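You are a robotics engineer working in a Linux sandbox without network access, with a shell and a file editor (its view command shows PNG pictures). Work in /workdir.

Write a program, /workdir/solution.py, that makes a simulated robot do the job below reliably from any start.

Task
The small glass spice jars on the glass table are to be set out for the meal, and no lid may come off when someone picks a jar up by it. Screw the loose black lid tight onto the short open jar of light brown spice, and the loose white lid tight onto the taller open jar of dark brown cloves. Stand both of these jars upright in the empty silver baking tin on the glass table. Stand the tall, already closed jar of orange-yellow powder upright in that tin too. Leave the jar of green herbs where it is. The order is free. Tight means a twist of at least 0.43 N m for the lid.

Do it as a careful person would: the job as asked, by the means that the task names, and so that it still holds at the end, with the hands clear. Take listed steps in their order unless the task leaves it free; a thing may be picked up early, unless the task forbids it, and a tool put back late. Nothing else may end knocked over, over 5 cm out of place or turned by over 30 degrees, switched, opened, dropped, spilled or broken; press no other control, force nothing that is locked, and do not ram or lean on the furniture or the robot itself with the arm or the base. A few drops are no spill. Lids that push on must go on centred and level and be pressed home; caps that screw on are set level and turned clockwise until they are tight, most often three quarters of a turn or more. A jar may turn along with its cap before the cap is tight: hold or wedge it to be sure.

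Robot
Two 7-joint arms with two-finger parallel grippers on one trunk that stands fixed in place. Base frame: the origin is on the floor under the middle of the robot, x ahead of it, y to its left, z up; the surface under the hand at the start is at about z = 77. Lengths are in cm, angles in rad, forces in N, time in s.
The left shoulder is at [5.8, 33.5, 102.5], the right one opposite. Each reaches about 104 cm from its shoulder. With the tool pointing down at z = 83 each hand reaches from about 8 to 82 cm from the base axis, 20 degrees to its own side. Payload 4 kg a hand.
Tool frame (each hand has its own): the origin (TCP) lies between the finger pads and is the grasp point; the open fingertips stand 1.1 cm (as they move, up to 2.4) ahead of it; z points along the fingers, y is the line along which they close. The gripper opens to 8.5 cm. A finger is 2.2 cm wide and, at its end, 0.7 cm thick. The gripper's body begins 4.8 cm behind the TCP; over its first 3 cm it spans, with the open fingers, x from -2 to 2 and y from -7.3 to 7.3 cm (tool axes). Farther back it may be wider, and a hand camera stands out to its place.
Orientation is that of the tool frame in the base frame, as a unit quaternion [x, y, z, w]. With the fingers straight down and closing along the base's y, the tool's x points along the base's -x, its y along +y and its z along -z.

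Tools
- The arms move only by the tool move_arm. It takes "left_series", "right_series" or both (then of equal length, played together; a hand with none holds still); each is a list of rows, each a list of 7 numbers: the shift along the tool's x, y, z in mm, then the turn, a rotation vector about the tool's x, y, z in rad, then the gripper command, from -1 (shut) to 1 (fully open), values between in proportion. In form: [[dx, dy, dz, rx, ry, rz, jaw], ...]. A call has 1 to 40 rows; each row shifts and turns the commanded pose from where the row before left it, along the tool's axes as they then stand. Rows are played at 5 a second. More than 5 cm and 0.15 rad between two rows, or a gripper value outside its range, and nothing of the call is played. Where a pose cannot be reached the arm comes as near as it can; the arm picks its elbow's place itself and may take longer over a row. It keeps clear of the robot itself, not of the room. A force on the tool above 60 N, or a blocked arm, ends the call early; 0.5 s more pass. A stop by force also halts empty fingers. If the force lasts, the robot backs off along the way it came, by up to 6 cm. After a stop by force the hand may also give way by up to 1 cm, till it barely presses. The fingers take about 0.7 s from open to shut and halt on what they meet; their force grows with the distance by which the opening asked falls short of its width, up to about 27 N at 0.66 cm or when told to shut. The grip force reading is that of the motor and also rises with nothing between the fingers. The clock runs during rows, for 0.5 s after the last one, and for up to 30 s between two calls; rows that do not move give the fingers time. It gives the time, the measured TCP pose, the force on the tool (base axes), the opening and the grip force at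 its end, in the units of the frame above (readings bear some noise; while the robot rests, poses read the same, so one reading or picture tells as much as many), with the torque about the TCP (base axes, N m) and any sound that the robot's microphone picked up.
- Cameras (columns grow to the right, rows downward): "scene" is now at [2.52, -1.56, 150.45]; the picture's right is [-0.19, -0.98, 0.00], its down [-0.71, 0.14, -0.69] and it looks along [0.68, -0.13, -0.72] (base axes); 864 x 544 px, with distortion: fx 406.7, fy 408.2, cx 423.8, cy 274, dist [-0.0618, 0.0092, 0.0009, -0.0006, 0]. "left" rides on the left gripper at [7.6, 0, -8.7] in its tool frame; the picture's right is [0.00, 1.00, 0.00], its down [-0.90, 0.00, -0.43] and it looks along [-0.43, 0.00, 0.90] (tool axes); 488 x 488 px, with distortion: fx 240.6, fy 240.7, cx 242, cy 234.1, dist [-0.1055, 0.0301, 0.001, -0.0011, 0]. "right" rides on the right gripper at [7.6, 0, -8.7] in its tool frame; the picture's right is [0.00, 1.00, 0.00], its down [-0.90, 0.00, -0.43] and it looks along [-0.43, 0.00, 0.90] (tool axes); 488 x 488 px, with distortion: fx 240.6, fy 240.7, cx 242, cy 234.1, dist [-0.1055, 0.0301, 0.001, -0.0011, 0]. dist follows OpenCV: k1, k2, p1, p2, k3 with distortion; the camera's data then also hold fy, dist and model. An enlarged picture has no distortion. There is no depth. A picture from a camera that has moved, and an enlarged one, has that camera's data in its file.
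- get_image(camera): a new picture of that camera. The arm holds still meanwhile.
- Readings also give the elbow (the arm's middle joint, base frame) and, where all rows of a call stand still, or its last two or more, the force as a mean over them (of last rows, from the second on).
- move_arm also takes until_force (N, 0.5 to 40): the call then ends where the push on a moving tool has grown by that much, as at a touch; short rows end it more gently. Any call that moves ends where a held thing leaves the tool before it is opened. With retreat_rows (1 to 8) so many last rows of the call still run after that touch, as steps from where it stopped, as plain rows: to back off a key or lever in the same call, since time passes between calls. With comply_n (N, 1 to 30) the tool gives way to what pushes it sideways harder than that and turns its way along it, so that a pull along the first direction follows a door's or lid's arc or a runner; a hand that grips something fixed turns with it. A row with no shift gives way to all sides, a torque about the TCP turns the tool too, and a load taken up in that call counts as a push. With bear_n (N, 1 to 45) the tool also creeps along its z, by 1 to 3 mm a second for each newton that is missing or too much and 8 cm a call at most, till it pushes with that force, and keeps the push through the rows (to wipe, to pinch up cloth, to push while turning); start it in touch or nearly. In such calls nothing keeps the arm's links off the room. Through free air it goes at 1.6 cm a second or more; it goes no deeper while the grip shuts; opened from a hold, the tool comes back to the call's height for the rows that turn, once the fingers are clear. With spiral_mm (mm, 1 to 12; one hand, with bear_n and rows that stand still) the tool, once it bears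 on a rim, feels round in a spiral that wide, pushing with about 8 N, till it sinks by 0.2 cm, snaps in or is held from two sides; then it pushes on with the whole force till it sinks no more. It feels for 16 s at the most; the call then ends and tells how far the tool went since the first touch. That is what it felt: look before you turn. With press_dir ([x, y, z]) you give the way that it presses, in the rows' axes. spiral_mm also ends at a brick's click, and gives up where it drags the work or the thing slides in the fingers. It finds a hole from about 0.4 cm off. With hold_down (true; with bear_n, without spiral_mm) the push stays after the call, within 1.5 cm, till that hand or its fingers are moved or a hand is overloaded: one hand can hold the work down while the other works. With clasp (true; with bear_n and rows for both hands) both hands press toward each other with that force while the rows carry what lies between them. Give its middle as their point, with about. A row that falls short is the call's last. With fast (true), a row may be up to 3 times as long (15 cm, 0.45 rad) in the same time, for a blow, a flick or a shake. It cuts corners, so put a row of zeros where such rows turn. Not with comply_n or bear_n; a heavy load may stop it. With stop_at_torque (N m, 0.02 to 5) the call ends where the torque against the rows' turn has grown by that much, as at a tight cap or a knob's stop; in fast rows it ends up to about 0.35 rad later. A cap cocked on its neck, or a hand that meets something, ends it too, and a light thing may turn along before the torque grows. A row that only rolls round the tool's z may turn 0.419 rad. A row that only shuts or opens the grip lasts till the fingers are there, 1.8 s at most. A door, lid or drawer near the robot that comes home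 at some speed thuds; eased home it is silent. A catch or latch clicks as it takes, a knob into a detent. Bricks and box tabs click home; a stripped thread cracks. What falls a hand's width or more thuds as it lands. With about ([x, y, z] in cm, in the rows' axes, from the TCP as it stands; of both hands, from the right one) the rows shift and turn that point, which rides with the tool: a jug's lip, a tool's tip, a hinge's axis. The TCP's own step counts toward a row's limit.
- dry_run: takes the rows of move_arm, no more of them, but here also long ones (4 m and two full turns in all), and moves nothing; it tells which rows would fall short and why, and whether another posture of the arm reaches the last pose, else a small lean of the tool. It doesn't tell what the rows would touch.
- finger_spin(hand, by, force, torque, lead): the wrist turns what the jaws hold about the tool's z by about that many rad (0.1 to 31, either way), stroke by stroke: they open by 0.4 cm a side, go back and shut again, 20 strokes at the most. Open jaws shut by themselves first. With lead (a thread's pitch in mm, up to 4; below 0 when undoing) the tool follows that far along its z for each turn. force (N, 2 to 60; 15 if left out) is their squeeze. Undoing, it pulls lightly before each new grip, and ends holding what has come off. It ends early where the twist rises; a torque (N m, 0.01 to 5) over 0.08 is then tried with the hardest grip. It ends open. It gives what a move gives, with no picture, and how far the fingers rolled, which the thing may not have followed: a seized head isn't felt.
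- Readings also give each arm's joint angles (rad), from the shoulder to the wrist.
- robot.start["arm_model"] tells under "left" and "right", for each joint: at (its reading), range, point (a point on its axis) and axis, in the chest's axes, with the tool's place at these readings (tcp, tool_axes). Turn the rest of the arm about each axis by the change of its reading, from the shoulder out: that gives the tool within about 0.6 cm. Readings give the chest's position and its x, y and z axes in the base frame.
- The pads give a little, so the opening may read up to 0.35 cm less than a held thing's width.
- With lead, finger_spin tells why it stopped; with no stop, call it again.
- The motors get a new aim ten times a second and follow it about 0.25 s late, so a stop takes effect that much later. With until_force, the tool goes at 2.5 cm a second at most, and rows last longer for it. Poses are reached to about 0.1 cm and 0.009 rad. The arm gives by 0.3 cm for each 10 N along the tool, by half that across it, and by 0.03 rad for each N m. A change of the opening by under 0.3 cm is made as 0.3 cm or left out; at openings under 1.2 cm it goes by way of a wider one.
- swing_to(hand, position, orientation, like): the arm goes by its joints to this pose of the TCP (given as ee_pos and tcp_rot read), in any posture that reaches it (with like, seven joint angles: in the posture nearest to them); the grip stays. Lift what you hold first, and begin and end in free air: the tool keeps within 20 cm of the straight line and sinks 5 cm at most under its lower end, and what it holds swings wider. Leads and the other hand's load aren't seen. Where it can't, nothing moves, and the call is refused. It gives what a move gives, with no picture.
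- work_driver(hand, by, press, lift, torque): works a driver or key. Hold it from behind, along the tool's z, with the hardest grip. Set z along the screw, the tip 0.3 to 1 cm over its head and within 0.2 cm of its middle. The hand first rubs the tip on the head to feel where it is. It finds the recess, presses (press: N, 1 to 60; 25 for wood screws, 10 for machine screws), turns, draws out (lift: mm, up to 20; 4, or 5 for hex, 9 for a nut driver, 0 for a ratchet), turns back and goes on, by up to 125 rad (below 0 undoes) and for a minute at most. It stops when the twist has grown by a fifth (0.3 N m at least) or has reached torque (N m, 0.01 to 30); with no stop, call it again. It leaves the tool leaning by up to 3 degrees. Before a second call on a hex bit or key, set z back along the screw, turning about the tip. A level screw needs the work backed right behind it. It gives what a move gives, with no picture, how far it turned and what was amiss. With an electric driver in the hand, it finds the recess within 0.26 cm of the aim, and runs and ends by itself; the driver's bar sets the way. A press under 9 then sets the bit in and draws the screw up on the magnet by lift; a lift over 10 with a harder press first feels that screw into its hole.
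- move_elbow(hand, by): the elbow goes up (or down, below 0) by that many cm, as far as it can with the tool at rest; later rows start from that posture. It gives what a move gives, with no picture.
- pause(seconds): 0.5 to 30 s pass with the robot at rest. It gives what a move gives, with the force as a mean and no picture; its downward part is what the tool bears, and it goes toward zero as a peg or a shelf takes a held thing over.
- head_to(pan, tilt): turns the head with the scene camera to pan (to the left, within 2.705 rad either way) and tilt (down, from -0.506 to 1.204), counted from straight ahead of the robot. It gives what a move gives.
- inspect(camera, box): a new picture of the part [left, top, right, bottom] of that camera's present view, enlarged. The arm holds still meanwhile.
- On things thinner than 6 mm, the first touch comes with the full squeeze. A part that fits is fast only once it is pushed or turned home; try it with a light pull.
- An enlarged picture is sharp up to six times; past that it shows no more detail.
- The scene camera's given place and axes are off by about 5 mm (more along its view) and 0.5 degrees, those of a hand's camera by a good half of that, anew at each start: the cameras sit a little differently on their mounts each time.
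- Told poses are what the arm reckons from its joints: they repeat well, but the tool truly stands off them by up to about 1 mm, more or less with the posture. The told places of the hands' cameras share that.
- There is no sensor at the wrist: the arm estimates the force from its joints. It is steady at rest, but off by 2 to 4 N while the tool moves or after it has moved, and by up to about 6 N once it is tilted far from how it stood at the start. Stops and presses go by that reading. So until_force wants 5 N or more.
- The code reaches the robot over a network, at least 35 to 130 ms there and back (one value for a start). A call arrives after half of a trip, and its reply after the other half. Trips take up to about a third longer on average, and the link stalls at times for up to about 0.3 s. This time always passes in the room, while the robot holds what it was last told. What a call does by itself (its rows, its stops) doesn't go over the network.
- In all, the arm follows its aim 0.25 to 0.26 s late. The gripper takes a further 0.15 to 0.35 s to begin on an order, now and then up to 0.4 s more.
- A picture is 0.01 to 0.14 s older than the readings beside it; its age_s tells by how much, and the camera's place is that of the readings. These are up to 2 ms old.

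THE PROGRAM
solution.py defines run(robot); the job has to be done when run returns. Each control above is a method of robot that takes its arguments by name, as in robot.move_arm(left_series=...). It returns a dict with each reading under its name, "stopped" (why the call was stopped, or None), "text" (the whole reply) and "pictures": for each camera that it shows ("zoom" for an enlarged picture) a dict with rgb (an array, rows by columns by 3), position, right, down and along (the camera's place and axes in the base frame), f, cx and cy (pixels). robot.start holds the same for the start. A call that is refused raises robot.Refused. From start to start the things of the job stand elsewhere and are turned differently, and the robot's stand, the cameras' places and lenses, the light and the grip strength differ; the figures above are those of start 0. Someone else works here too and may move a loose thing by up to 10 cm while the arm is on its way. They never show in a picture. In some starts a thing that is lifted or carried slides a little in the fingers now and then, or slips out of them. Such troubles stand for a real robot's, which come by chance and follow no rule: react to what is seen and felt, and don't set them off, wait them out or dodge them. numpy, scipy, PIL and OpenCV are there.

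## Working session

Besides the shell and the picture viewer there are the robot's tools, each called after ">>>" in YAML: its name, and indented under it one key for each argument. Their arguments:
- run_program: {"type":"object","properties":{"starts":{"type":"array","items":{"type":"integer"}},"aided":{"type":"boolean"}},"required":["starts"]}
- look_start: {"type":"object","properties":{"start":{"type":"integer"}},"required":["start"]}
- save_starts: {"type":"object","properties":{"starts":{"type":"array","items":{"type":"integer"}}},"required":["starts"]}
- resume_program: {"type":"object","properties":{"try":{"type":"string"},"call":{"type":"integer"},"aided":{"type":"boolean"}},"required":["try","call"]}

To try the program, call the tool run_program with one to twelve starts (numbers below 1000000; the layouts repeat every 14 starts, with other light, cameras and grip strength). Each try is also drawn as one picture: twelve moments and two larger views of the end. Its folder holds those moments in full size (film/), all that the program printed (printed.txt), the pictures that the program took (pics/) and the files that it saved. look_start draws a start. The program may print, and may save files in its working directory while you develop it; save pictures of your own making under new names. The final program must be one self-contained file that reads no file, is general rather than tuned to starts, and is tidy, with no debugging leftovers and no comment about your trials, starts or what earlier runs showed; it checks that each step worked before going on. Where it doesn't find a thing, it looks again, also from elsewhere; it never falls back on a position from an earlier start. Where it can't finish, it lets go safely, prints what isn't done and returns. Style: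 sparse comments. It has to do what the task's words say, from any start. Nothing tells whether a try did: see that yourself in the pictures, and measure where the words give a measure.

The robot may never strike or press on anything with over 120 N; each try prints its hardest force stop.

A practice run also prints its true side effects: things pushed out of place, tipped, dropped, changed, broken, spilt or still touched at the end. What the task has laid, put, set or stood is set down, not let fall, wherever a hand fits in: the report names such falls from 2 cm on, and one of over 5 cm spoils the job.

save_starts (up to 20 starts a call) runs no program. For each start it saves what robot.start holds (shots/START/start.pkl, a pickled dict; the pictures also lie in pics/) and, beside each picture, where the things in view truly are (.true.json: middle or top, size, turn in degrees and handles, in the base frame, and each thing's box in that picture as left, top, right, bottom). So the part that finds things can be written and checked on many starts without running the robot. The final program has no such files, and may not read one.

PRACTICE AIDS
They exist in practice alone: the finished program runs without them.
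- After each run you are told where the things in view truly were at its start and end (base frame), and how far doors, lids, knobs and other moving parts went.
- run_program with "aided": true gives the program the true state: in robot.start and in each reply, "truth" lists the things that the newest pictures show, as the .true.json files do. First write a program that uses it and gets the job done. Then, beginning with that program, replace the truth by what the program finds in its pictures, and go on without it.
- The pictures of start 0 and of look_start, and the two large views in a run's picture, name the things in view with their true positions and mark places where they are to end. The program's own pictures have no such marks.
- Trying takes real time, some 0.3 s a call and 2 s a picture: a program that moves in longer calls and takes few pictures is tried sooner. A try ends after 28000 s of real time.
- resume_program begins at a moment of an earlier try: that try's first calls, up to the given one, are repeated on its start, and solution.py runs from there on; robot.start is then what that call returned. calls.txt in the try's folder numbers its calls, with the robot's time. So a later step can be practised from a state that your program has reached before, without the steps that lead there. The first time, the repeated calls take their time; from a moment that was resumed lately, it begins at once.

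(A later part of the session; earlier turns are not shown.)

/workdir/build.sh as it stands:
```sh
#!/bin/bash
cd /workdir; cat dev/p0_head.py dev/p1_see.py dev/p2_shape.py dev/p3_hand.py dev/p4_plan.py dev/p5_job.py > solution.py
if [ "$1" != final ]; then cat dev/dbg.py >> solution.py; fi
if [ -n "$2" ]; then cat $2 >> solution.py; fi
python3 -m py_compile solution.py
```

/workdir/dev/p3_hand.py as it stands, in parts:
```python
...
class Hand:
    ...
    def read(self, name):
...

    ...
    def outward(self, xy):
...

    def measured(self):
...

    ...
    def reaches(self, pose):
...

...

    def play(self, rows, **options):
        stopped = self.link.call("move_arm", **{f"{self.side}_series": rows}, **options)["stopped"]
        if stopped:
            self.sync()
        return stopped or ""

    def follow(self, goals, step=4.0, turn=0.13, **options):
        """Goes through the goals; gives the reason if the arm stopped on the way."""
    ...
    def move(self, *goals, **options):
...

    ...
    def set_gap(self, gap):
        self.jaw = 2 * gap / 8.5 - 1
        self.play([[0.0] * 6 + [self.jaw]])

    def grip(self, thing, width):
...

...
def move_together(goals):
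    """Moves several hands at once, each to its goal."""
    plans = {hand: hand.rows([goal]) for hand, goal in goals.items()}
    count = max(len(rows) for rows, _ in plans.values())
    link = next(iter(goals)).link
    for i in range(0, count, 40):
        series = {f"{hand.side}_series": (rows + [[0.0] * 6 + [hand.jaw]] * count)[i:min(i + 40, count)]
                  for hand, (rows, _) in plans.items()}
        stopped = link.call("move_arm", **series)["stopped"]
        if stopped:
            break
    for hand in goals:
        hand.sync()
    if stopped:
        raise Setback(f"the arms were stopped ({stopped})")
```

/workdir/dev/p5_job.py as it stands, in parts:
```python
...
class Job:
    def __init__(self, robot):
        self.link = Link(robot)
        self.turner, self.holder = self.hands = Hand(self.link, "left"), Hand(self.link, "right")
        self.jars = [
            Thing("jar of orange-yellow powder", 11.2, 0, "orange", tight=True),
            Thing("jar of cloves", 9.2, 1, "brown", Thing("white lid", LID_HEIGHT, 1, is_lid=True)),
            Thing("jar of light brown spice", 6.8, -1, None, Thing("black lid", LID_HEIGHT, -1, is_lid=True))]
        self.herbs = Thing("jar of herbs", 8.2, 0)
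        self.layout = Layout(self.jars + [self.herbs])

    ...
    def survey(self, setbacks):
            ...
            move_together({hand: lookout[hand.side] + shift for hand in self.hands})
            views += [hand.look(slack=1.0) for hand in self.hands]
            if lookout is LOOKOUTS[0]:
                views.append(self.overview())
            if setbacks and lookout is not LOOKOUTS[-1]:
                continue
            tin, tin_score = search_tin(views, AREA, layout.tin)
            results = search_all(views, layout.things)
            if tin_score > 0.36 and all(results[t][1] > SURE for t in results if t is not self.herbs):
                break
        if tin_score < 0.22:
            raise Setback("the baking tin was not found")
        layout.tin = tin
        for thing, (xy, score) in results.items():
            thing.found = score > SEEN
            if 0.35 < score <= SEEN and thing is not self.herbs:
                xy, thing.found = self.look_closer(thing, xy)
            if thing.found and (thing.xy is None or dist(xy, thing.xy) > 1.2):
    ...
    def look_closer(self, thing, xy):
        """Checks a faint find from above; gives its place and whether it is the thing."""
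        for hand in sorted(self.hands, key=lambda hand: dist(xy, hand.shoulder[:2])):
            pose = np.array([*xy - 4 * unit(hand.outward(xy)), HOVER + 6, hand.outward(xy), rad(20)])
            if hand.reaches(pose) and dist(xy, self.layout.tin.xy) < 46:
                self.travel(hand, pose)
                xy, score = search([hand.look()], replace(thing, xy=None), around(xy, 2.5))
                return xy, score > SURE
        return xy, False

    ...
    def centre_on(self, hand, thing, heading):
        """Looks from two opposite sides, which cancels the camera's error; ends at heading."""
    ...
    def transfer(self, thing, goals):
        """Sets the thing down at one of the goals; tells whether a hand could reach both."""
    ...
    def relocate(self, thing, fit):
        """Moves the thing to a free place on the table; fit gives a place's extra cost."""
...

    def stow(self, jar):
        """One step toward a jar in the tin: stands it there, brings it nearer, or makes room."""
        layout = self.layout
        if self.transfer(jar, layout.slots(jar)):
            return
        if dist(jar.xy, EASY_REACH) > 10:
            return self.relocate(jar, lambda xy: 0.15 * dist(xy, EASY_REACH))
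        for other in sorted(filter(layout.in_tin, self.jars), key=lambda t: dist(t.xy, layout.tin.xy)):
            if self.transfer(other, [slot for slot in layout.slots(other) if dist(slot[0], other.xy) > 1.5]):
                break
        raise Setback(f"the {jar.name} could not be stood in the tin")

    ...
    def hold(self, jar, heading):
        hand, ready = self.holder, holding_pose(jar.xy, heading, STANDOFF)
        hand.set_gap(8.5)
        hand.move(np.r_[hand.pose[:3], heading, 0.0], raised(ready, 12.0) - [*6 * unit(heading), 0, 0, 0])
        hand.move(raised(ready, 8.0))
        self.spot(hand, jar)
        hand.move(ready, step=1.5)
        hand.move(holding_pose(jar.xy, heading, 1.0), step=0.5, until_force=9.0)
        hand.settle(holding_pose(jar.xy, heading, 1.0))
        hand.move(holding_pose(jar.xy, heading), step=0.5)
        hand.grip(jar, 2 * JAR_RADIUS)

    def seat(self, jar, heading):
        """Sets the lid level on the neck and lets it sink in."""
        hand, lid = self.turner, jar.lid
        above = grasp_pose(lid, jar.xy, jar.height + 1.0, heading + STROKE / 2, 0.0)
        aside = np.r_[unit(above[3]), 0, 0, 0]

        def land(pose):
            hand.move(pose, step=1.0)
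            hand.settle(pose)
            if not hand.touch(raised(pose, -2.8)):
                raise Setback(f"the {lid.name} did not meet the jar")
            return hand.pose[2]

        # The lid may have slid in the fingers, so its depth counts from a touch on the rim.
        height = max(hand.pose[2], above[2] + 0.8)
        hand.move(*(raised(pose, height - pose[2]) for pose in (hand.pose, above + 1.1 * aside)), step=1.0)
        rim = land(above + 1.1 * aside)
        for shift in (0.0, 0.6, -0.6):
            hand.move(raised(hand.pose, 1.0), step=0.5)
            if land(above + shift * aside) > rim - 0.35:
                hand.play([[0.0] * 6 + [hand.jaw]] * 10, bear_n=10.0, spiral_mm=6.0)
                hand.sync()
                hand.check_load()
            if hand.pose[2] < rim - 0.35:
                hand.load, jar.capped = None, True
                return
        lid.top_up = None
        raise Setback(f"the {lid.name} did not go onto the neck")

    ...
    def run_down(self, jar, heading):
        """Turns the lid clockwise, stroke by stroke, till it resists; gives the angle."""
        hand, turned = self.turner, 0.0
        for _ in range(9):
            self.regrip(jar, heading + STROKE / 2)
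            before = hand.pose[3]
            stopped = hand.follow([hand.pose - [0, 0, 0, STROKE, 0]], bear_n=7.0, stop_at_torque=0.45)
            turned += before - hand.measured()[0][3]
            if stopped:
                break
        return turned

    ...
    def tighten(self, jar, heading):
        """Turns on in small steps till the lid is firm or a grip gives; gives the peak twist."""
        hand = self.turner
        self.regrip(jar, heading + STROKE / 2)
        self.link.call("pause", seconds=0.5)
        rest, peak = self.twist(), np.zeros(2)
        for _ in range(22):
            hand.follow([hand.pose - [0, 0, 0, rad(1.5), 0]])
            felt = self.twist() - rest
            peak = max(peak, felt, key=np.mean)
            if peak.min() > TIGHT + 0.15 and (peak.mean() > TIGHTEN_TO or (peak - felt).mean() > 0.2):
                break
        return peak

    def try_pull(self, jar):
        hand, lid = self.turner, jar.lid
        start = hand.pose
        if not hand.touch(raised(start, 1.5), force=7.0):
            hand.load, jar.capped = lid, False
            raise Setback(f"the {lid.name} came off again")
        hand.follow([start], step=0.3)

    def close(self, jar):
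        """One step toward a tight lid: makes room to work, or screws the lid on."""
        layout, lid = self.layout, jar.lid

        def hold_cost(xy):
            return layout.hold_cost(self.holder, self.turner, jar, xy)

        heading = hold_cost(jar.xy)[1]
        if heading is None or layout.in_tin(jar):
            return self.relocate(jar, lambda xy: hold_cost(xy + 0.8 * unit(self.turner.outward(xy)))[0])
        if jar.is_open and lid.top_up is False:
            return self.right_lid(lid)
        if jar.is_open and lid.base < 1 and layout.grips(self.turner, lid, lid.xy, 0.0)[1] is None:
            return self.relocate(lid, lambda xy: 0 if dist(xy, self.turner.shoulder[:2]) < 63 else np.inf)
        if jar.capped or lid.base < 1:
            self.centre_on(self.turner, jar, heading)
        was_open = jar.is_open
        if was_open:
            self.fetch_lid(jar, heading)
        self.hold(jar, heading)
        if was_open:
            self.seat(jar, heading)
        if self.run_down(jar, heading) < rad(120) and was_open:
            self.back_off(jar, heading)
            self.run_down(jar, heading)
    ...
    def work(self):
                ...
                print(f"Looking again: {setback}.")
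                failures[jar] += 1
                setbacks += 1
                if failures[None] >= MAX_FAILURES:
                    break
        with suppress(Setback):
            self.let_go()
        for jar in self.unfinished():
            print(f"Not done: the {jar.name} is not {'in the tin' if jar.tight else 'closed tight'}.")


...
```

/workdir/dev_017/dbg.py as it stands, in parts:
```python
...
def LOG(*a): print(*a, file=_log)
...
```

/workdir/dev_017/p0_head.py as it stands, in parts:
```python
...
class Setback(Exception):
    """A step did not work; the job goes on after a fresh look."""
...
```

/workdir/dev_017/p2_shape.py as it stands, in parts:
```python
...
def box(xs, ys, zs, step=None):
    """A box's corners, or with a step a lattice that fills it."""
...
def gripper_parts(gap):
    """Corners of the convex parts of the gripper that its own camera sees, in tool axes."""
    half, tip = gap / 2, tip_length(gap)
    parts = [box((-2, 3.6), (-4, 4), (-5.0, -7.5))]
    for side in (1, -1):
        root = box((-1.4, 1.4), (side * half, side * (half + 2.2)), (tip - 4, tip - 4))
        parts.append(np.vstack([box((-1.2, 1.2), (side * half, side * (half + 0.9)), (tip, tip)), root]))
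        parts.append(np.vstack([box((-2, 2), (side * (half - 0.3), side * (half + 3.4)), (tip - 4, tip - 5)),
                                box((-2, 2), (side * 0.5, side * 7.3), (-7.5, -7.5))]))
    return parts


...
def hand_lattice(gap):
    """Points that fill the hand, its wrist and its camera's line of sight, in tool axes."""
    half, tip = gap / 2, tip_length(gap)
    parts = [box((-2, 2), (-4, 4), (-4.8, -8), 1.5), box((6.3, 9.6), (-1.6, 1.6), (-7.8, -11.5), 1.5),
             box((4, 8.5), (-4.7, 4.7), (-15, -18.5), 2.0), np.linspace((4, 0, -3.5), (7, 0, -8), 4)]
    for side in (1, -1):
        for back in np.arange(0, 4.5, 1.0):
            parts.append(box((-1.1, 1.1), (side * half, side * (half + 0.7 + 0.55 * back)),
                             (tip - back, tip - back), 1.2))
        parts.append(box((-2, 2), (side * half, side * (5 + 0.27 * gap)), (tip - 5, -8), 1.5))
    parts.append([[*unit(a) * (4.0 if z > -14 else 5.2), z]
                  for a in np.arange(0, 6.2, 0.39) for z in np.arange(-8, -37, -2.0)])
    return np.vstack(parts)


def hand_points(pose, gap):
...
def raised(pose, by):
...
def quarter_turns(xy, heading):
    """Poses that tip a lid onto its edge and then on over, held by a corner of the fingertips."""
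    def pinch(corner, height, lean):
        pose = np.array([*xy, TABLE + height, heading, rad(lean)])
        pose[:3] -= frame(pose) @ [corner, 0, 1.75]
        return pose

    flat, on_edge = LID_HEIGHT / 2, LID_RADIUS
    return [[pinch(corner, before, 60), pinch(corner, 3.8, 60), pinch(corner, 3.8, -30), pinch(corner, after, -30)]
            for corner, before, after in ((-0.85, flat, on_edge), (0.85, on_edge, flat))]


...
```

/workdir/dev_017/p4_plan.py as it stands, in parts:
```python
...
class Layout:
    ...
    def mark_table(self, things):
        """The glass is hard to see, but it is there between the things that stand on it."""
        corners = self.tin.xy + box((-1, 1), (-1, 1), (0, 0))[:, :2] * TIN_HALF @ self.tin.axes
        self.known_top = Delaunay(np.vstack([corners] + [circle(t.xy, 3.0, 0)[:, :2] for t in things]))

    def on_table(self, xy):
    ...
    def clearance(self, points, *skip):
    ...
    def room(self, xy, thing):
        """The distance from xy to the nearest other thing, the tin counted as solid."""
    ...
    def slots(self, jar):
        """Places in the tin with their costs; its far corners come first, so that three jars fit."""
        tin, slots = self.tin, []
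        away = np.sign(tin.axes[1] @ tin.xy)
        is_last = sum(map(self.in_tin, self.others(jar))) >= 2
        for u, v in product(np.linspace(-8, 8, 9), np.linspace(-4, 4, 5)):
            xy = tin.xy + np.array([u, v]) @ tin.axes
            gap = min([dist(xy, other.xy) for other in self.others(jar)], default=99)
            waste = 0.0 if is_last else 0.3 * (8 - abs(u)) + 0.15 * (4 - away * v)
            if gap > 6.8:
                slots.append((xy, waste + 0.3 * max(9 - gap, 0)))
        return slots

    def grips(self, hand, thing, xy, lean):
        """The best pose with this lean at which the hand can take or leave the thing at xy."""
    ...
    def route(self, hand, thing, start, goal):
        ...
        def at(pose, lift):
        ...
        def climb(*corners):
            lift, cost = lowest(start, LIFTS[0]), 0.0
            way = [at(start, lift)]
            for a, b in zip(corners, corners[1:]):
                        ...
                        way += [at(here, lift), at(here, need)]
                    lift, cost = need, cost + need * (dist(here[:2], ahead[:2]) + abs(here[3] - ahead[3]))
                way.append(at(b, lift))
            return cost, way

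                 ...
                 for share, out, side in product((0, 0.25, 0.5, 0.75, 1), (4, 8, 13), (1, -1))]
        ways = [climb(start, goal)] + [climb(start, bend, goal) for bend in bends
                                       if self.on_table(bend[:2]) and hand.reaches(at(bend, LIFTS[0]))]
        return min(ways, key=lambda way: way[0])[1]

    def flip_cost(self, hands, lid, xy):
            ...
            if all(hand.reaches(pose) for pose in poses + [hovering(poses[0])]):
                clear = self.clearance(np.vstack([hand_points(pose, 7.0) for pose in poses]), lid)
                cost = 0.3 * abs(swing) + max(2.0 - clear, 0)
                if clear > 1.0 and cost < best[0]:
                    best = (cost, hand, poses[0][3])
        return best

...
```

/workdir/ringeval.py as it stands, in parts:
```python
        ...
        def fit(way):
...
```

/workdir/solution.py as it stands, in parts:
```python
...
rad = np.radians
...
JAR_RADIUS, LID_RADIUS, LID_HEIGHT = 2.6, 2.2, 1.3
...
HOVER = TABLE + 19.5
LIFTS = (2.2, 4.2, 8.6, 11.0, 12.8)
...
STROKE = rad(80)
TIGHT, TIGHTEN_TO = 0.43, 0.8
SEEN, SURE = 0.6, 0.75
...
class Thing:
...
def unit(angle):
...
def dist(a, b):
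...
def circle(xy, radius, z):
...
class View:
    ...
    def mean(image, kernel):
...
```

```bash
cd /workdir && cp solution.py /tmp/before.py && python3 - <<'EOF'
def sub(path, pairs):
    s=open(path).read()
    for a,b in pairs:
        assert s.count(a)==1,(path,a,s.count(a))
        s=s.replace(a,b)
    open(path,'w').write(s)
sub('dev/p2_shape.py',[
('''        root = box((-1.4, 1.4), (side * half, side * (half + 2.2)), (tip - 4, tip - 4))
        parts.append(np.vstack([box((-1.2, 1.2), (side * half, side * (half + 0.9)), (tip, tip)), root]))
        parts.append(np.vstack([box((-2, 2), (side * (half - 0.3), side * (half + 3.4)), (tip - 4, tip - 5)),
                                box((-2, 2), (side * 0.5, side * 7.3), (-7.5, -7.5))]))
''','''        end = box((-1.2, 1.2), (side * half, side * (half + 0.9)), (tip, tip))
        root = box((-1.4, 1.4), (side * half, side * (half + 2.2)), (tip - 4, tip - 4))
        knuckle = box((-2, 2), (side * (half - 0.3), side * (half + 3.4)), (tip - 4, tip - 5))
        hinge = box((-2, 2), (side * 0.5, side * 7.3), (-7.5, -7.5))
        parts += [np.vstack([end, root]), np.vstack([knuckle, hinge])]
'''),
('''    parts = [box((-2, 2), (-4, 4), (-4.8, -8), 1.5), box((6.3, 9.6), (-1.6, 1.6), (-7.8, -11.5), 1.5),
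             box((4, 8.5), (-4.7, 4.7), (-15, -18.5), 2.0), np.linspace((4, 0, -3.5), (7, 0, -8), 4)]
''','''    parts = [box((-2, 2), (-4, 4), (-4.8, -8), 1.5),
             box((6.3, 9.6), (-1.6, 1.6), (-7.8, -11.5), 1.5),
             box((4, 8.5), (-4.7, 4.7), (-15, -18.5), 2.0),
             np.linspace((4, 0, -3.5), (7, 0, -8), 4)]
'''),
('''    return [[pinch(corner, before, 60), pinch(corner, 3.8, 60), pinch(corner, 3.8, -30), pinch(corner, after, -30)]
''','''    return [[pinch(corner, before, 60), pinch(corner, 3.8, 60),
             pinch(corner, 3.8, -30), pinch(corner, after, -30)]
''')])
sub('dev/p3_hand.py',[
('''    for i in range(0, count, 40):
        series = {f"{hand.side}_series": (rows + [[0.0] * 6 + [hand.jaw]] * count)[i:min(i + 40, count)]
                  for hand, (rows, _) in plans.items()}
''','''    padded = {hand: rows + hand.still(count - len(rows)) for hand, rows in plans.items()}
    for i in range(0, count, 40):
        series = {f"{hand.side}_series": rows[i:i + 40] for hand, rows in padded.items()}
'''),
('''    plans = {hand: hand.rows([goal]) for hand, goal in goals.items()}
    count = max(len(rows) for rows, _ in plans.values())
    link = next(iter(goals)).link
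''','''    plans = {hand: hand.rows([goal])[0] for hand, goal in goals.items()}
    count = max(map(len, plans.values()))
    link, stopped = next(iter(goals)).link, None
'''),
('''    def play(self, rows''','''    def still(self, count):
        return [[0.0] * 6 + [self.jaw]] * count

    def play(self, rows'''),
("self.play([[0.0] * 6 + [self.jaw]])","self.play(self.still(1))"),
])
sub('dev/p4_plan.py',[
('''        self.known_top = Delaunay(np.vstack([corners] + [circle(t.xy, 3.0, 0)[:, :2] for t in things]))
''','''        feet = [circle(thing.xy, 3.0, 0)[:, :2] for thing in things]
        self.known_top = Delaunay(np.vstack([corners] + feet))
'''),
("Places in the tin with their costs; its far corners come first, so that three jars fit.","Places in the tin with their costs; far corners come first, so that three jars fit."),
('''                    lift, cost = need, cost + need * (dist(here[:2], ahead[:2]) + abs(here[3] - ahead[3]))
''','''                    lift = need
                    cost += need * (dist(here[:2], ahead[:2]) + abs(here[3] - ahead[3]))
'''),
('''        ways = [climb(start, goal)] + [climb(start, bend, goal) for bend in bends
                                       if self.on_table(bend[:2]) and hand.reaches(at(bend, LIFTS[0]))]
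''','''        ways = [climb(start, goal)]
        ways += [climb(start, bend, goal) for bend in bends
                 if self.on_table(bend[:2]) and hand.reaches(at(bend, LIFTS[0]))]
'''),
('''            clear = self.clearance(np.vstack(
                [hand_points(p, 8.5) for p in (hold, ready)] + [hand_points(p, 6.0) for p in strokes]),
                jar, jar.lid)
''','''            points = [hand_points(p, 8.5) for p in (hold, ready)]
            points += [hand_points(p, 6.0) for p in strokes]
            clear = self.clearance(np.vstack(points), jar, jar.lid)
''')])
sub('dev/p5_job.py',[
('''        self.jars = [
            Thing("jar of orange-yellow powder", 11.2, 0, "orange", tight=True),
            Thing("jar of cloves", 9.2, 1, "brown", Thing("white lid", LID_HEIGHT, 1, is_lid=True)),
            Thing("jar of light brown spice", 6.8, -1, None, Thing("black lid", LID_HEIGHT, -1, is_lid=True))]
''','''        white = Thing("white lid", LID_HEIGHT, 1, is_lid=True)
        black = Thing("black lid", LID_HEIGHT, -1, is_lid=True)
        self.jars = [Thing("jar of orange-yellow powder", 11.2, 0, "orange", tight=True),
                     Thing("jar of cloves", 9.2, 1, "brown", lid=white),
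                     Thing("jar of light brown spice", 6.8, -1, lid=black)]
'''),
('''            if tin_score > 0.36 and all(results[t][1] > SURE for t in results if t is not self.herbs):
''','''            faintest = min(results[t][1] for t in results if t is not self.herbs)
            if tin_score > 0.36 and faintest > SURE:
'''),
('''            pose = np.array([*xy - 4 * unit(hand.outward(xy)), HOVER + 6, hand.outward(xy), rad(20)])
''','''            heading = hand.outward(xy)
            pose = np.array([*xy - 4 * unit(heading), HOVER + 6, heading, rad(20)])
'''),
('''        for other in sorted(filter(layout.in_tin, self.jars), key=lambda t: dist(t.xy, layout.tin.xy)):
            if self.transfer(other, [slot for slot in layout.slots(other) if dist(slot[0], other.xy) > 1.5]):
''','''        inside = filter(layout.in_tin, self.jars)
        for other in sorted(inside, key=lambda other: dist(other.xy, layout.tin.xy)):
            elsewhere = [slot for slot in layout.slots(other) if dist(slot[0], other.xy) > 1.5]
            if self.transfer(other, elsewhere):
'''),
('''        hand.move(np.r_[hand.pose[:3], heading, 0.0], raised(ready, 12.0) - [*6 * unit(heading), 0, 0, 0])
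''','''        behind = raised(ready, 12.0) - [*6 * unit(heading), 0, 0, 0]
        hand.move(np.r_[hand.pose[:3], heading, 0.0], behind)
'''),
('''        height = max(hand.pose[2], above[2] + 0.8)
        hand.move(*(raised(pose, height - pose[2]) for pose in (hand.pose, above + 1.1 * aside)), step=1.0)
        rim = land(above + 1.1 * aside)
''','''        over_rim, height = above + 1.1 * aside, max(hand.pose[2], above[2] + 0.8)
        hand.move(*(raised(pose, height - pose[2]) for pose in (hand.pose, over_rim)), step=1.0)
        rim = land(over_rim)
'''),
("hand.play([[0.0] * 6 + [hand.jaw]] * 10, bear_n","hand.play(hand.still(10), bear_n"),
('''            before = hand.pose[3]
            stopped = hand.follow([hand.pose - [0, 0, 0, STROKE, 0]], bear_n=7.0, stop_at_torque=0.45)
            turned += before - hand.measured()[0][3]
''','''            start = hand.pose
            stopped = hand.follow([start - [0, 0, 0, STROKE, 0]], bear_n=7.0, stop_at_torque=0.45)
            turned += start[3] - hand.measured()[0][3]
'''),
('''            if peak.min() > TIGHT + 0.15 and (peak.mean() > TIGHTEN_TO or (peak - felt).mean() > 0.2):
''','''            giving = (peak - felt).mean() > 0.2
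            if peak.min() > TIGHT + 0.15 and (peak.mean() > TIGHTEN_TO or giving):
'''),
('''            return self.relocate(jar, lambda xy: hold_cost(xy + 0.8 * unit(self.turner.outward(xy)))[0])
''','''            return self.relocate(jar, lambda xy: hold_cost(xy + 0.8 * unit(turner.outward(xy)))[0])
'''),
('''        if jar.is_open and lid.base < 1 and layout.grips(self.turner, lid, lid.xy, 0.0)[1] is None:
            return self.relocate(lid, lambda xy: 0 if dist(xy, self.turner.shoulder[:2]) < 63 else np.inf)
        if jar.capped or lid.base < 1:
            self.centre_on(self.turner, jar, heading)
''','''        if jar.is_open and lid.base < 1 and layout.grips(turner, lid, lid.xy, 0.0)[1] is None:
            shoulder = turner.shoulder[:2]
            return self.relocate(lid, lambda xy: 0 if dist(xy, shoulder) < 63 else np.inf)
        if jar.capped or lid.base < 1:
            self.centre_on(turner, jar, heading)
'''),
('''        layout, lid = self.layout, jar.lid

        def hold_cost(xy):
            return layout.hold_cost(self.holder, self.turner, jar, xy)''','''        layout, lid, turner = self.layout, jar.lid, self.turner

        def hold_cost(xy):
            return layout.hold_cost(self.holder, turner, jar, xy)'''),
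('''            print(f"Not done: the {jar.name} is not {'in the tin' if jar.tight else 'closed tight'}.")
''','''            missing = "in the tin" if jar.tight else "closed tight and in the tin"
            print(f"Not done: the {jar.name} is not {missing}.")
'''),
])
EOF
./build.sh final; awk 'length>100 {print FILENAME": "FNR": "length}' dev/p*.py; python3 -m pyflakes solution.py 2>&1 | head; OMP_NUM_THREADS=1 python3 plansim.py 0 1; sed -n '/^class Job/,$p' solution.py
```

```text
python3.13: No module named pyflakes
ok 14 of 14 steps 8.285714285714286 time 1.4510268143245153
class Job:
    def __init__(self, robot):
        self.link = Link(robot)
        self.turner, self.holder = self.hands = Hand(self.link, "left"), Hand(self.link, "right")
        white = Thing("white lid", LID_HEIGHT, 1, is_lid=True)
        black = Thing("black lid", LID_HEIGHT, -1, is_lid=True)
        self.jars = [Thing("jar of orange-yellow powder", 11.2, 0, "orange", tight=True),
                     Thing("jar of cloves", 9.2, 1, "brown", lid=white),
                     Thing("jar of light brown spice", 6.8, -1, lid=black)]
        self.herbs = Thing("jar of herbs", 8.2, 0)
        self.layout = Layout(self.jars + [self.herbs])

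    # ---- looking

    def overview(self):
        x0, x1, y0, y1 = AREA
        self.link.call("head_to", pan=0.0, tilt=0.87)
        whole = View(self.link.call("get_image", camera="scene")["pictures"]["scene"], 1.8)
        corners = whole.project(box((x0 + 4, x1 - 10), (y0 + 16, y1 - 16), (TABLE, TABLE + 6)))
        low = np.maximum(corners.min(0), 0)
        high = np.minimum(corners.max(0), whole.image.shape[1::-1])
        zoom = self.link.call("inspect", camera="scene", box=[int(v) for v in (*low, *high)])
        return View(zoom["pictures"]["zoom"], 1.8)

    def survey(self, setbacks):
        """Finds everything anew, from further lookouts as long as something is in doubt."""
        layout, views = self.layout, []
        shift = np.array([-1.5, 0, -1.0, 0, 0]) * (max(setbacks - 1, 0) % 4)
        for lookout in LOOKOUTS:
            move_together({hand: lookout[hand.side] + shift for hand in self.hands})
            views += [hand.look(slack=1.0) for hand in self.hands]
            if lookout is LOOKOUTS[0]:
                views.append(self.overview())
            if setbacks and lookout is not LOOKOUTS[-1]:
                continue
            tin, tin_score = search_tin(views, AREA, layout.tin)
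            results = search_all(views, layout.things)
            faintest = min(results[t][1] for t in results if t is not self.herbs)
            if tin_score > 0.36 and faintest > SURE:
                break
        if tin_score < 0.22:
            raise Setback("the baking tin was not found")
        layout.tin = tin
        for thing, (xy, score) in results.items():
            thing.found = score > SEEN
            if 0.35 < score <= SEEN and thing is not self.herbs:
                xy, thing.found = self.look_closer(thing, xy)
            if thing.found and (thing.xy is None or dist(xy, thing.xy) > 1.2):
                thing.xy = xy
            if thing.found:
                thing.base = tin.floor(xy)
        for jar in self.jars:
            if jar.is_open and jar.xy is not None and results[jar.lid][1] < SURE:
                self.look_on_top(views, jar)
        if layout.known_top is None:
            layout.mark_table([t for t in layout.others(self.herbs) if t.found])

    def look_closer(self, thing, xy):
        """Checks a faint find from above; gives its place and whether it is the thing."""
        for hand in sorted(self.hands, key=lambda hand: dist(xy, hand.shoulder[:2])):
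            heading = hand.outward(xy)
            pose = np.array([*xy - 4 * unit(heading), HOVER + 6, heading, rad(20)])
            if hand.reaches(pose) and dist(xy, self.layout.tin.xy) < 46:
                self.travel(hand, pose)
                xy, score = search([hand.look()], replace(thing, xy=None), around(xy, 2.5))
                return xy, score > SURE
        return xy, False

    def look_on_top(self, views, jar):
        """A lid that is not on the table may have slipped onto its jar."""
        on_top = replace(jar.lid, xy=None, base=jar.height - 0.2)
        xy, score = search(views, on_top, around(jar.xy, 2.0))
        if score > 0.7:
            jar.lid.xy, jar.lid.base, jar.lid.found, jar.found = xy, on_top.base, True, True

    def spot(self, hand, thing):
        """Where the hand's camera has the thing; it and the jars must still be where they were."""
        view, layout = hand.look(), self.layout
        for other in sorted(layout.others(hand.load, self.turner.load), key=lambda t: -t.height):
            if other is not thing and (other.is_lid or not other.found):
                continue
            apart = [t for t in layout.others(other) if dist(t.xy, other.xy) > 4.0]
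            view.hide_behind(apart, other.top)
            xy, score = search([view], other, around(other.xy, 11.0), apart)
            if other is thing:
                if score < SEEN or dist(xy, thing.xy) > 2.0:
                    raise Setback(f"the {thing.name} is not where it was")
                place = pinpoint(view, thing, xy)
            elif score > 0.8 and dist(xy, other.xy) > 2.5 and view.is_above(xy, other.top):
                raise Setback(f"the {other.name} has been moved")
        return place

    def centre_on(self, hand, thing, heading):
        """Looks from two opposite sides, which cancels the camera's error; ends at heading."""
        away = heading - np.pi * np.sign(heading - hand.outward(thing.xy) or 1)
        places = []
        for side in (away, heading):
            self.travel(hand, np.array([*thing.xy, HOVER, side, 0.0]))
            places.append(self.spot(hand, thing))
        thing.xy = np.mean(places, axis=0)

    # ---- taking and leaving

    def park(self, hand):
        if dist(hand.pose[:3], PARKED[hand.side][:3]) > 1.0:
            hand.move(hovering(hand.pose), PARKED[hand.side])

    def make_way_for(self, hand):
        self.park(self.holder if hand is self.turner else self.turner)

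    def travel(self, hand, pose):
        self.make_way_for(hand)
        hand.move(hovering(hand.pose), hovering(pose))

    def unwind(self):
        """The elbows wander from move to move; this keeps the joints off their ends."""
        for hand in self.hands:
            if hand.has_drifted():
                self.travel(hand, np.array(IN_THE_OPEN[hand.side]))
                hand.reset_posture()

    def take(self, hand, thing, pose):
        above = raised(pose, thing.top + 3.2 - pose[2])
        hand.set_gap(opening(thing))
        hand.move(above, step=0.5, until_force=9.0)
        self.spot(hand, thing)
        if thing.is_lid:
            hand.settle(above)
        hand.move(pose, step=0.5, until_force=9.0)
        hand.grip(thing, 2 * thing.radius)
        hand.load, hand.taken_at = thing, pose

    def carry(self, hand, way):
        """Goes in short legs, so that a slip is felt soon, but makes no halt over the rim."""
        poses, leg = [hand.pose], []
        for goal in way:
            count = max(int(np.ceil(dist(poses[-1][:3], goal[:3]) / 7)), 1)
            poses += list(np.linspace(poses[-1], goal, count + 1)[1:])
        for pose in poses[1:]:
            leg.append(pose)
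            if pose is poses[-1] or abs(self.layout.tin.inset(pose[:2])) > hand.load.radius + 0.2:
                hand.move(*leg, step=1.0, turn=0.1)
                leg = []

    def leave(self, hand, pose):
        thing = hand.load
        if not hand.touch(raised(pose, -1.5)) or hand.pose[2] > pose[2] + 1.6:
            raise Setback(f"the {thing.name} has no level place to stand")
        hand.load, thing.xy, thing.base = None, pose[:2], self.layout.tin.floor(pose[:2])
        hand.set_gap(opening(thing))
        hand.move(raised(hand.pose, 2.0))
        hand.rise()
        thing.xy = self.spot(hand, thing)

    def transfer(self, thing, goals):
        """Sets the thing down at one of the goals; tells whether a hand could reach both."""
        for hand, take, leave in self.layout.transfers(self.hands, thing, goals)[:8]:
            self.make_way_for(hand)
            if hand.can_follow([hovering(take), take, raised(leave, 4), leave, hovering(leave)]):
                self.travel(hand, take)
                take[:2] = thing.xy = self.spot(hand, thing)
                self.take(hand, thing, take)
                self.carry(hand, self.layout.route(hand, thing, take, leave))
                self.leave(hand, leave)
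                return True
        return False

    def relocate(self, thing, fit):
        """Moves the thing to a free place on the table; fit gives a place's extra cost."""
        goals = [(xy, cost + fit(xy)) for xy, cost in self.layout.free_places(thing)
                 if dist(xy, thing.xy) > 2.0]
        if not self.transfer(thing, [goal for goal in goals if np.isfinite(goal[1])]):
            raise Setback(f"neither hand can move the {thing.name}")

    def stow(self, jar):
        """One step toward a jar in the tin: stands it there, brings it nearer, or makes room."""
        layout = self.layout
        if self.transfer(jar, layout.slots(jar)):
            return
        if dist(jar.xy, EASY_REACH) > 10:
            return self.relocate(jar, lambda xy: 0.15 * dist(xy, EASY_REACH))
        inside = filter(layout.in_tin, self.jars)
        for other in sorted(inside, key=lambda other: dist(other.xy, layout.tin.xy)):
            elsewhere = [slot for slot in layout.slots(other) if dist(slot[0], other.xy) > 1.5]
            if self.transfer(other, elsewhere):
                break
        raise Setback(f"the {jar.name} could not be stood in the tin")

    def let_go(self):
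        """Opens both hands and lifts them clear; what they carry goes back where it stood."""
        for hand in self.hands:
            if hand.load:
                hand.follow([raised(hand.pose, 1.5)], step=1.0)
                continue
            if hand.jaw < 0:
                hand.set_gap(7.0 if hand is self.turner else 8.5)
            hand.sync()
            if hand.pose[4] > rad(68):
                hand.follow([hand.pose - [*STANDOFF * frame(hand.pose)[:, 2], 0, 0]], step=1.5)
                hand.rise()
                hand.follow([PARKED[hand.side]])
            hand.rise()
        for hand in self.hands:
            if hand.load:
                way = self.layout.route(hand, hand.load, hand.pose, hand.taken_at)
                with suppress(Setback):
                    self.carry(hand, [raised(p, max(hand.pose[2] - p[2], 0)) for p in way])
                if hand.load:
                    down = raised(hand.pose, hand.taken_at[2] - 1.5 - hand.pose[2])
                    hand.follow([down], step=0.3, until_force=6.0)
                    hand.set_gap(opening(hand.load))
                    hand.load = None
                hand.rise()

    # ---- lids

    def lies_top_up(self, lid):
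        """Feels for the lid's top with the shut fingers."""
        hand = self.turner
        on_top = np.array([*lid.xy, lid.top + tip_length(0), hand.pose[3], 0.0])
        hand.set_gap(0.0)
        hand.move(raised(on_top, 1.5), step=0.5, until_force=9.0)
        met = hand.touch(raised(on_top, -0.8)) and hand.pose[2] > on_top[2] - 0.55
        hand.move(raised(on_top, 2.5), step=1.0)
        return met

    def turn_over(self, hand, lid, heading):
        self.centre_on(hand, lid, heading)
        turns = quarter_turns(lid.xy, heading)
        above = raised(turns[0][0], 3.0)
        lid.top_up = None
        hand.set_gap(opening(lid))
        hand.move(hovering(above))
        hand.move(above, step=0.5, until_force=9.0)
        hand.settle(above)
        for take, up, over, down in turns:
            hand.move(take, step=0.5, turn=0.08)
            hand.grip(lid, 2 * LID_RADIUS)
            hand.move(up, over, step=0.5, turn=0.08)
            hand.touch(raised(down, -0.7))
            hand.set_gap(5.6)
        hand.move(raised(hand.pose, 3.0), hovering(np.r_[hand.pose[:4], 0.0]), step=2.0)

    def right_lid(self, lid):
        """Turns an upturned lid over, or first moves it to where there is room for that."""
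        _, hand, heading = self.layout.flip_cost(self.hands, lid, lid.xy)
        if hand and not lid.base:
            self.turn_over(hand, lid, heading)
        else:
            self.relocate(lid, lambda xy: self.layout.flip_cost(self.hands, lid, xy)[0])

    def fetch_lid(self, jar, heading):
        """Takes the lid by its middle and brings it to the far side of its jar."""
        hand, lid, layout = self.turner, jar.lid, self.layout
        turn = heading if lid.base > 1 else layout.grips(hand, lid, lid.xy, 0.0)[1][3]
        self.centre_on(hand, lid, turn)
        if not lid.top_up and lid.base < 1:
            lid.top_up = self.lies_top_up(lid)
            if not lid.top_up:
                raise Setback(f"the {lid.name} lies upside down")
        take = grasp_pose(lid, lid.xy, lid.base, turn, 0.0)
        self.take(hand, lid, take)
        beside = grasp_pose(lid, jar.xy + 6.5 * unit(heading), 0.0, heading, 0.0)
        self.carry(hand, layout.route(hand, lid, take, beside))

    # ---- screwing

    def hold(self, jar, heading):
        hand, ready = self.holder, holding_pose(jar.xy, heading, STANDOFF)
        hand.set_gap(8.5)
        behind = raised(ready, 12.0) - [*6 * unit(heading), 0, 0, 0]
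        hand.move(np.r_[hand.pose[:3], heading, 0.0], behind)
        hand.move(raised(ready, 8.0))
        self.spot(hand, jar)
        hand.move(ready, step=1.5)
        hand.move(holding_pose(jar.xy, heading, 1.0), step=0.5, until_force=9.0)
        hand.settle(holding_pose(jar.xy, heading, 1.0))
        hand.move(holding_pose(jar.xy, heading), step=0.5)
        hand.grip(jar, 2 * JAR_RADIUS)

    def seat(self, jar, heading):
        """Sets the lid level on the neck and lets it sink in."""
        hand, lid = self.turner, jar.lid
        above = grasp_pose(lid, jar.xy, jar.height + 1.0, heading + STROKE / 2, 0.0)
        aside = np.r_[unit(above[3]), 0, 0, 0]

        def land(pose):
            hand.move(pose, step=1.0)
            hand.settle(pose)
            if not hand.touch(raised(pose, -2.8)):
                raise Setback(f"the {lid.name} did not meet the jar")
            return hand.pose[2]

        # The lid may have slid in the fingers, so its depth counts from a touch on the rim.
        over_rim, height = above + 1.1 * aside, max(hand.pose[2], above[2] + 0.8)
        hand.move(*(raised(pose, height - pose[2]) for pose in (hand.pose, over_rim)), step=1.0)
        rim = land(over_rim)
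        for shift in (0.0, 0.6, -0.6):
            hand.move(raised(hand.pose, 1.0), step=0.5)
            if land(above + shift * aside) > rim - 0.35:
                hand.play(hand.still(10), bear_n=10.0, spiral_mm=6.0)
                hand.sync()
                hand.check_load()
            if hand.pose[2] < rim - 0.35:
                hand.load, jar.capped = None, True
                return
        lid.top_up = None
        raise Setback(f"the {lid.name} did not go onto the neck")

    def regrip(self, jar, heading):
        hand = self.turner
        goal = np.array([*jar.xy, jar.top + 1.25, heading, 0.0])
        hand.set_gap(5.8)
        hand.move(goal, step=1.0)
        hand.settle(goal)
        hand.grip(jar.lid, 2 * LID_RADIUS)

    def run_down(self, jar, heading):
        """Turns the lid clockwise, stroke by stroke, till it resists; gives the angle."""
        hand, turned = self.turner, 0.0
        for _ in range(9):
            self.regrip(jar, heading + STROKE / 2)
            start = hand.pose
            stopped = hand.follow([start - [0, 0, 0, STROKE, 0]], bear_n=7.0, stop_at_torque=0.45)
            turned += start[3] - hand.measured()[0][3]
            if stopped:
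                break
        return turned

    def back_off(self, jar, heading):
        """Undoes a lid that binds too early, as one does that sits cocked on the thread."""
        for _ in range(3):
            self.regrip(jar, heading - STROKE / 2)
            self.turner.follow([self.turner.pose + [0, 0, 0, STROKE, 0]])

    def twist(self):
        """The torque between the hands about the jar's axis, as each of them feels it."""
        return np.array([self.turner.read("torque")[2], -self.holder.read("torque")[2]])

    def tighten(self, jar, heading):
        """Turns on in small steps till the lid is firm or a grip gives; gives the peak twist."""
        hand = self.turner
        self.regrip(jar, heading + STROKE / 2)
        self.link.call("pause", seconds=0.5)
        rest, peak = self.twist(), np.zeros(2)
        for _ in range(22):
            hand.follow([hand.pose - [0, 0, 0, rad(1.5), 0]])
            felt = self.twist() - rest
            peak = max(peak, felt, key=np.mean)
            giving = (peak - felt).mean() > 0.2
            if peak.min() > TIGHT + 0.15 and (peak.mean() > TIGHTEN_TO or giving):
                break
        return peak

    def try_pull(self, jar):
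        hand, lid = self.turner, jar.lid
        start = hand.pose
        if not hand.touch(raised(start, 1.5), force=7.0):
            hand.load, jar.capped = lid, False
            raise Setback(f"the {lid.name} came off again")
        hand.follow([start], step=0.3)

    def close(self, jar):
        """One step toward a tight lid: makes room to work, or screws the lid on."""
        layout, lid, turner = self.layout, jar.lid, self.turner

        def hold_cost(xy):
            return layout.hold_cost(self.holder, turner, jar, xy)

        heading = hold_cost(jar.xy)[1]
        if heading is None or layout.in_tin(jar):
            return self.relocate(jar, lambda xy: hold_cost(xy + 0.8 * unit(turner.outward(xy)))[0])
        if jar.is_open and lid.top_up is False:
            return self.right_lid(lid)
        if jar.is_open and lid.base < 1 and layout.grips(turner, lid, lid.xy, 0.0)[1] is None:
            shoulder = turner.shoulder[:2]
            return self.relocate(lid, lambda xy: 0 if dist(xy, shoulder) < 63 else np.inf)
        if jar.capped or lid.base < 1:
            self.centre_on(turner, jar, heading)
        was_open = jar.is_open
        if was_open:
            self.fetch_lid(jar, heading)
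        self.hold(jar, heading)
        if was_open:
            self.seat(jar, heading)
        if self.run_down(jar, heading) < rad(120) and was_open:
            self.back_off(jar, heading)
            self.run_down(jar, heading)
        felt = self.tighten(jar, heading)
        self.try_pull(jar)
        if felt.min() < TIGHT + 0.1:
            raise Setback(f"the {lid.name} took only {felt.min():.2f} N m")
        jar.tight = True
        print(f"The {lid.name} is tightened to {felt.mean():.2f} N m.")

    # ---- the whole

    def unfinished(self):
        return [jar for jar in self.jars if not (jar.tight and self.layout.in_tin(jar))]

    def work(self):
        failures, setbacks = Counter(), 0
        for _ in range(MAX_STEPS):
            jar = None
            try:
                self.let_go()
                self.unwind()
                self.survey(setbacks)
                todo = [jar for jar in self.unfinished() if failures[jar] < MAX_FAILURES]
                if not todo:
                    break
                ready = [jar for jar in todo if jar.found and (not jar.is_open or jar.lid.found)]
                if not ready:
                    raise Setback(f"the {todo[0].name} or its lid was not found")
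                jar = min(ready, key=lambda jar: failures[jar] // 2)
                if jar.tight:
                    self.stow(jar)
                else:
                    self.close(jar)
                setbacks = 0
            except Setback as setback:
                print(f"Looking again: {setback}.")
                failures[jar] += 1
                setbacks += 1
                if failures[None] >= MAX_FAILURES:
                    break
        with suppress(Setback):
            self.let_go()
        for jar in self.unfinished():
            missing = "in the tin" if jar.tight else "closed tight and in the tin"
            print(f"Not done: the {jar.name} is not {missing}.")


def run(robot):
    Job(robot).work()
```

```bash
cd /workdir && python3 - <<'EOF'
def sub(path, pairs):
    s=open(path).read()
    for a,b in pairs:
        assert s.count(a)==1,(path,a,s.count(a))
        s=s.replace(a,b)
    open(path,'w').write(s)
sub('dev/p5_job.py',[
('''        turn = heading if lid.base > 1 else layout.grips(hand, lid, lid.xy, 0.0)[1][3]
''','''        grip = layout.grips(hand, lid, lid.xy, 0.0)[1]
        if grip is None and lid.base < 1:
            raise Setback(f"there is no room to take the {lid.name}")
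        turn = heading if lid.base > 1 else grip[3]
''')])
EOF
cat > patches/stress.py <<'EOF'

_rd = Job.run_down
_m = [0]
def _rd1(self, jar, heading):
    r = _rd(self, jar, heading); _m[0] += 1
    LOG("RUN_DOWN", np.degrees(r))
    return 0.0 if _m[0] == 1 else r
Job.run_down = _rd1
_sv = Job.survey
_s = [0]
def _sv1(self, setbacks):
    _sv(self, setbacks); _s[0] += 1
    rng = np.random.default_rng(int(self.layout.tin.xy.sum() * 10) + _s[0])
    pick = {1: self.jars[0], 3: self.jars[1].lid, 7: self.jars[2]}.get(_s[0])
    if pick is not None:
        for _ in range(100):
            xy = pick.xy + rng.uniform(3, 9) * unit(rng.uniform(0, 7))
            if self.layout.room(xy, pick) > 4 and self.layout.on_table(xy):
                LOG("FAKE MOVE", pick.name, pick.xy, xy); pick.xy = xy
                break
Job.survey = _sv1
EOF
./build.sh x patches/stress.py
```

```text
(no output)
```

>>> run_program:
  starts: [26,31,40,36]
  aided: true

```text
start 26: the program ran to its end; ended at 737 s after 408 calls; force stops 0; side effects: none; picture: runs/018_start26/film.png
truly, at the start (base frame, cm): cumin jar middle [77.0, -13.2, 80.4], turned -60.0 degrees; baking tin middle [74.2, 10.6, 78.5], turned 135.0 degrees; cloves jar middle [56.1, 17.7, 81.6], turned 134.0 degrees; turmeric jar middle [64.3, -3.7, 82.6], turned -63.0 degrees; lid middle [43.8, -1.4, 77.6], turned 135.0 degrees; lid middle [63.6, -21.2, 77.6], turned 135.0 degrees
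truly, at the end (base frame, cm): cumin jar middle [71.1, 7.7, 80.8], turned -43.0 degrees; baking tin middle [74.2, 10.6, 78.5], turned 135.0 degrees; cloves jar middle [82.7, 7.4, 82.0], turned 129.0 degrees; turmeric jar middle [71.4, 18.8, 83.0], turned -43.0 degrees; lid middle [71.1, 7.7, 83.9], turned 32.0 degrees; lid middle [82.7, 7.4, 86.3], turned 20.0 degrees
Looking again: the jar of orange-yellow powder is not where it was.
The white lid is tightened to 0.83 N m.
Looking again: the jar of light brown spice is not where it was.
The black lid is tightened to 0.97 N m.

start 31: the program ran to its end; ended at 750 s after 428 calls; force stops 0; side effects: none; picture: runs/018_start31/film.png
truly, at the start (base frame, cm): cumin jar middle [72.8, -14.2, 80.4], turned -126.0 degrees; baking tin middle [74.2, 10.6, 78.5], turned 135.0 degrees; cloves jar middle [57.5, 8.0, 81.6], turned -109.0 degrees; turmeric jar middle [60.3, -13.2, 82.6], turned -139.0 degrees; lid middle [43.8, -1.4, 77.6], turned 135.0 degrees; lid middle [63.6, -21.2, 77.6], turned 135.0 degrees
truly, at the end (base frame, cm): cumin jar middle [79.3, 5.6, 80.8], turned -129.0 degrees; baking tin middle [74.2, 10.6, 78.5], turned 135.0 degrees; cloves jar middle [66.6, 11.9, 82.0], turned -53.0 degrees; turmeric jar middle [70.9, 19.3, 83.0], turned -111.0 degrees; lid middle [66.6, 11.9, 86.3], turned 60.0 degrees; lid middle [79.3, 5.6, 83.9], turned 19.0 degrees
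Looking again: the jar of orange-yellow powder is not where it was.
Looking again: the white lid is not where it was.
The white lid is tightened to 0.88 N m.
Looking again: the jar of cloves slipped from the left hand.
Looking again: the jar of light brown spice has been moved.
The black lid is tightened to 0.95 N m.

start 40: the program ran to its end; ended at 756 s after 433 calls; force stops 0; side effects: none; picture: runs/018_start40/film.png
truly, at the start (base frame, cm): cumin jar middle [77.0, -13.2, 80.4], turned -60.0 degrees; baking tin middle [74.2, 10.6, 78.5], turned 135.0 degrees; cloves jar middle [56.1, 17.7, 81.6], turned 134.0 degrees; turmeric jar middle [64.3, -3.7, 82.6], turned -63.0 degrees; lid middle [43.8, -1.4, 77.6], turned 135.0 degrees; lid middle [63.6, -21.2, 77.6], turned 135.0 degrees
truly, at the end (base frame, cm): cumin jar middle [74.4, 4.6, 80.8], turned -7.0 degrees; baking tin middle [74.2, 10.6, 78.5], turned 135.0 degrees; cloves jar middle [83.0, 8.0, 82.0], turned 130.0 degrees; turmeric jar middle [69.1, 12.1, 83.0], turned -34.0 degrees; lid middle [74.4, 4.6, 83.9], turned 70.0 degrees; lid middle [83.0, 8.0, 86.3], turned 29.0 degrees
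Looking again: the jar of orange-yellow powder is not where it was.
Looking again: the jar of orange-yellow powder slipped from the left hand.
The white lid is tightened to 0.84 N m.
Looking again: the jar of light brown spice has been moved.
The black lid is tightened to 0.88 N m.
Looking again: the jar of light brown spice slipped from the right hand.

start 36: the program ran to its end; ended at 799 s after 421 calls; force stops 0; side effects: none; picture: runs/018_start36/film.png
truly, at the start (base frame, cm): cumin jar middle [79.9, -8.3, 80.4], turned 11.0 degrees; baking tin middle [81.3, 10.6, 78.5], turned 135.0 degrees; cloves jar middle [53.6, 9.8, 81.6], turned 164.0 degrees; turmeric jar middle [61.2, -7.9, 82.6], turned -99.0 degrees; lid middle [50.9, -1.4, 77.6], turned 135.0 degrees; lid middle [70.7, -21.2, 77.6], turned 135.0 degrees
truly, at the end (base frame, cm): cumin jar middle [75.5, 10.5, 80.8], turned 18.0 degrees; baking tin middle [81.3, 10.6, 78.5], turned 135.0 degrees; cloves jar middle [90.1, 7.7, 82.0], turned 177.0 degrees; turmeric jar middle [78.6, 19.0, 83.0], turned -74.0 degrees; lid middle [75.5, 10.5, 83.9], turned 37.0 degrees
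Looking again: the jar of orange-yellow powder is not where it was.
Looking again: the white lid is not where it was.
The white lid is tightened to 0.87 N m.
Looking again: the jar of light brown spice has been moved.
The black lid is tightened to 0.88 N m.
Looking again: the jar of light brown spice slipped from the right hand.
```

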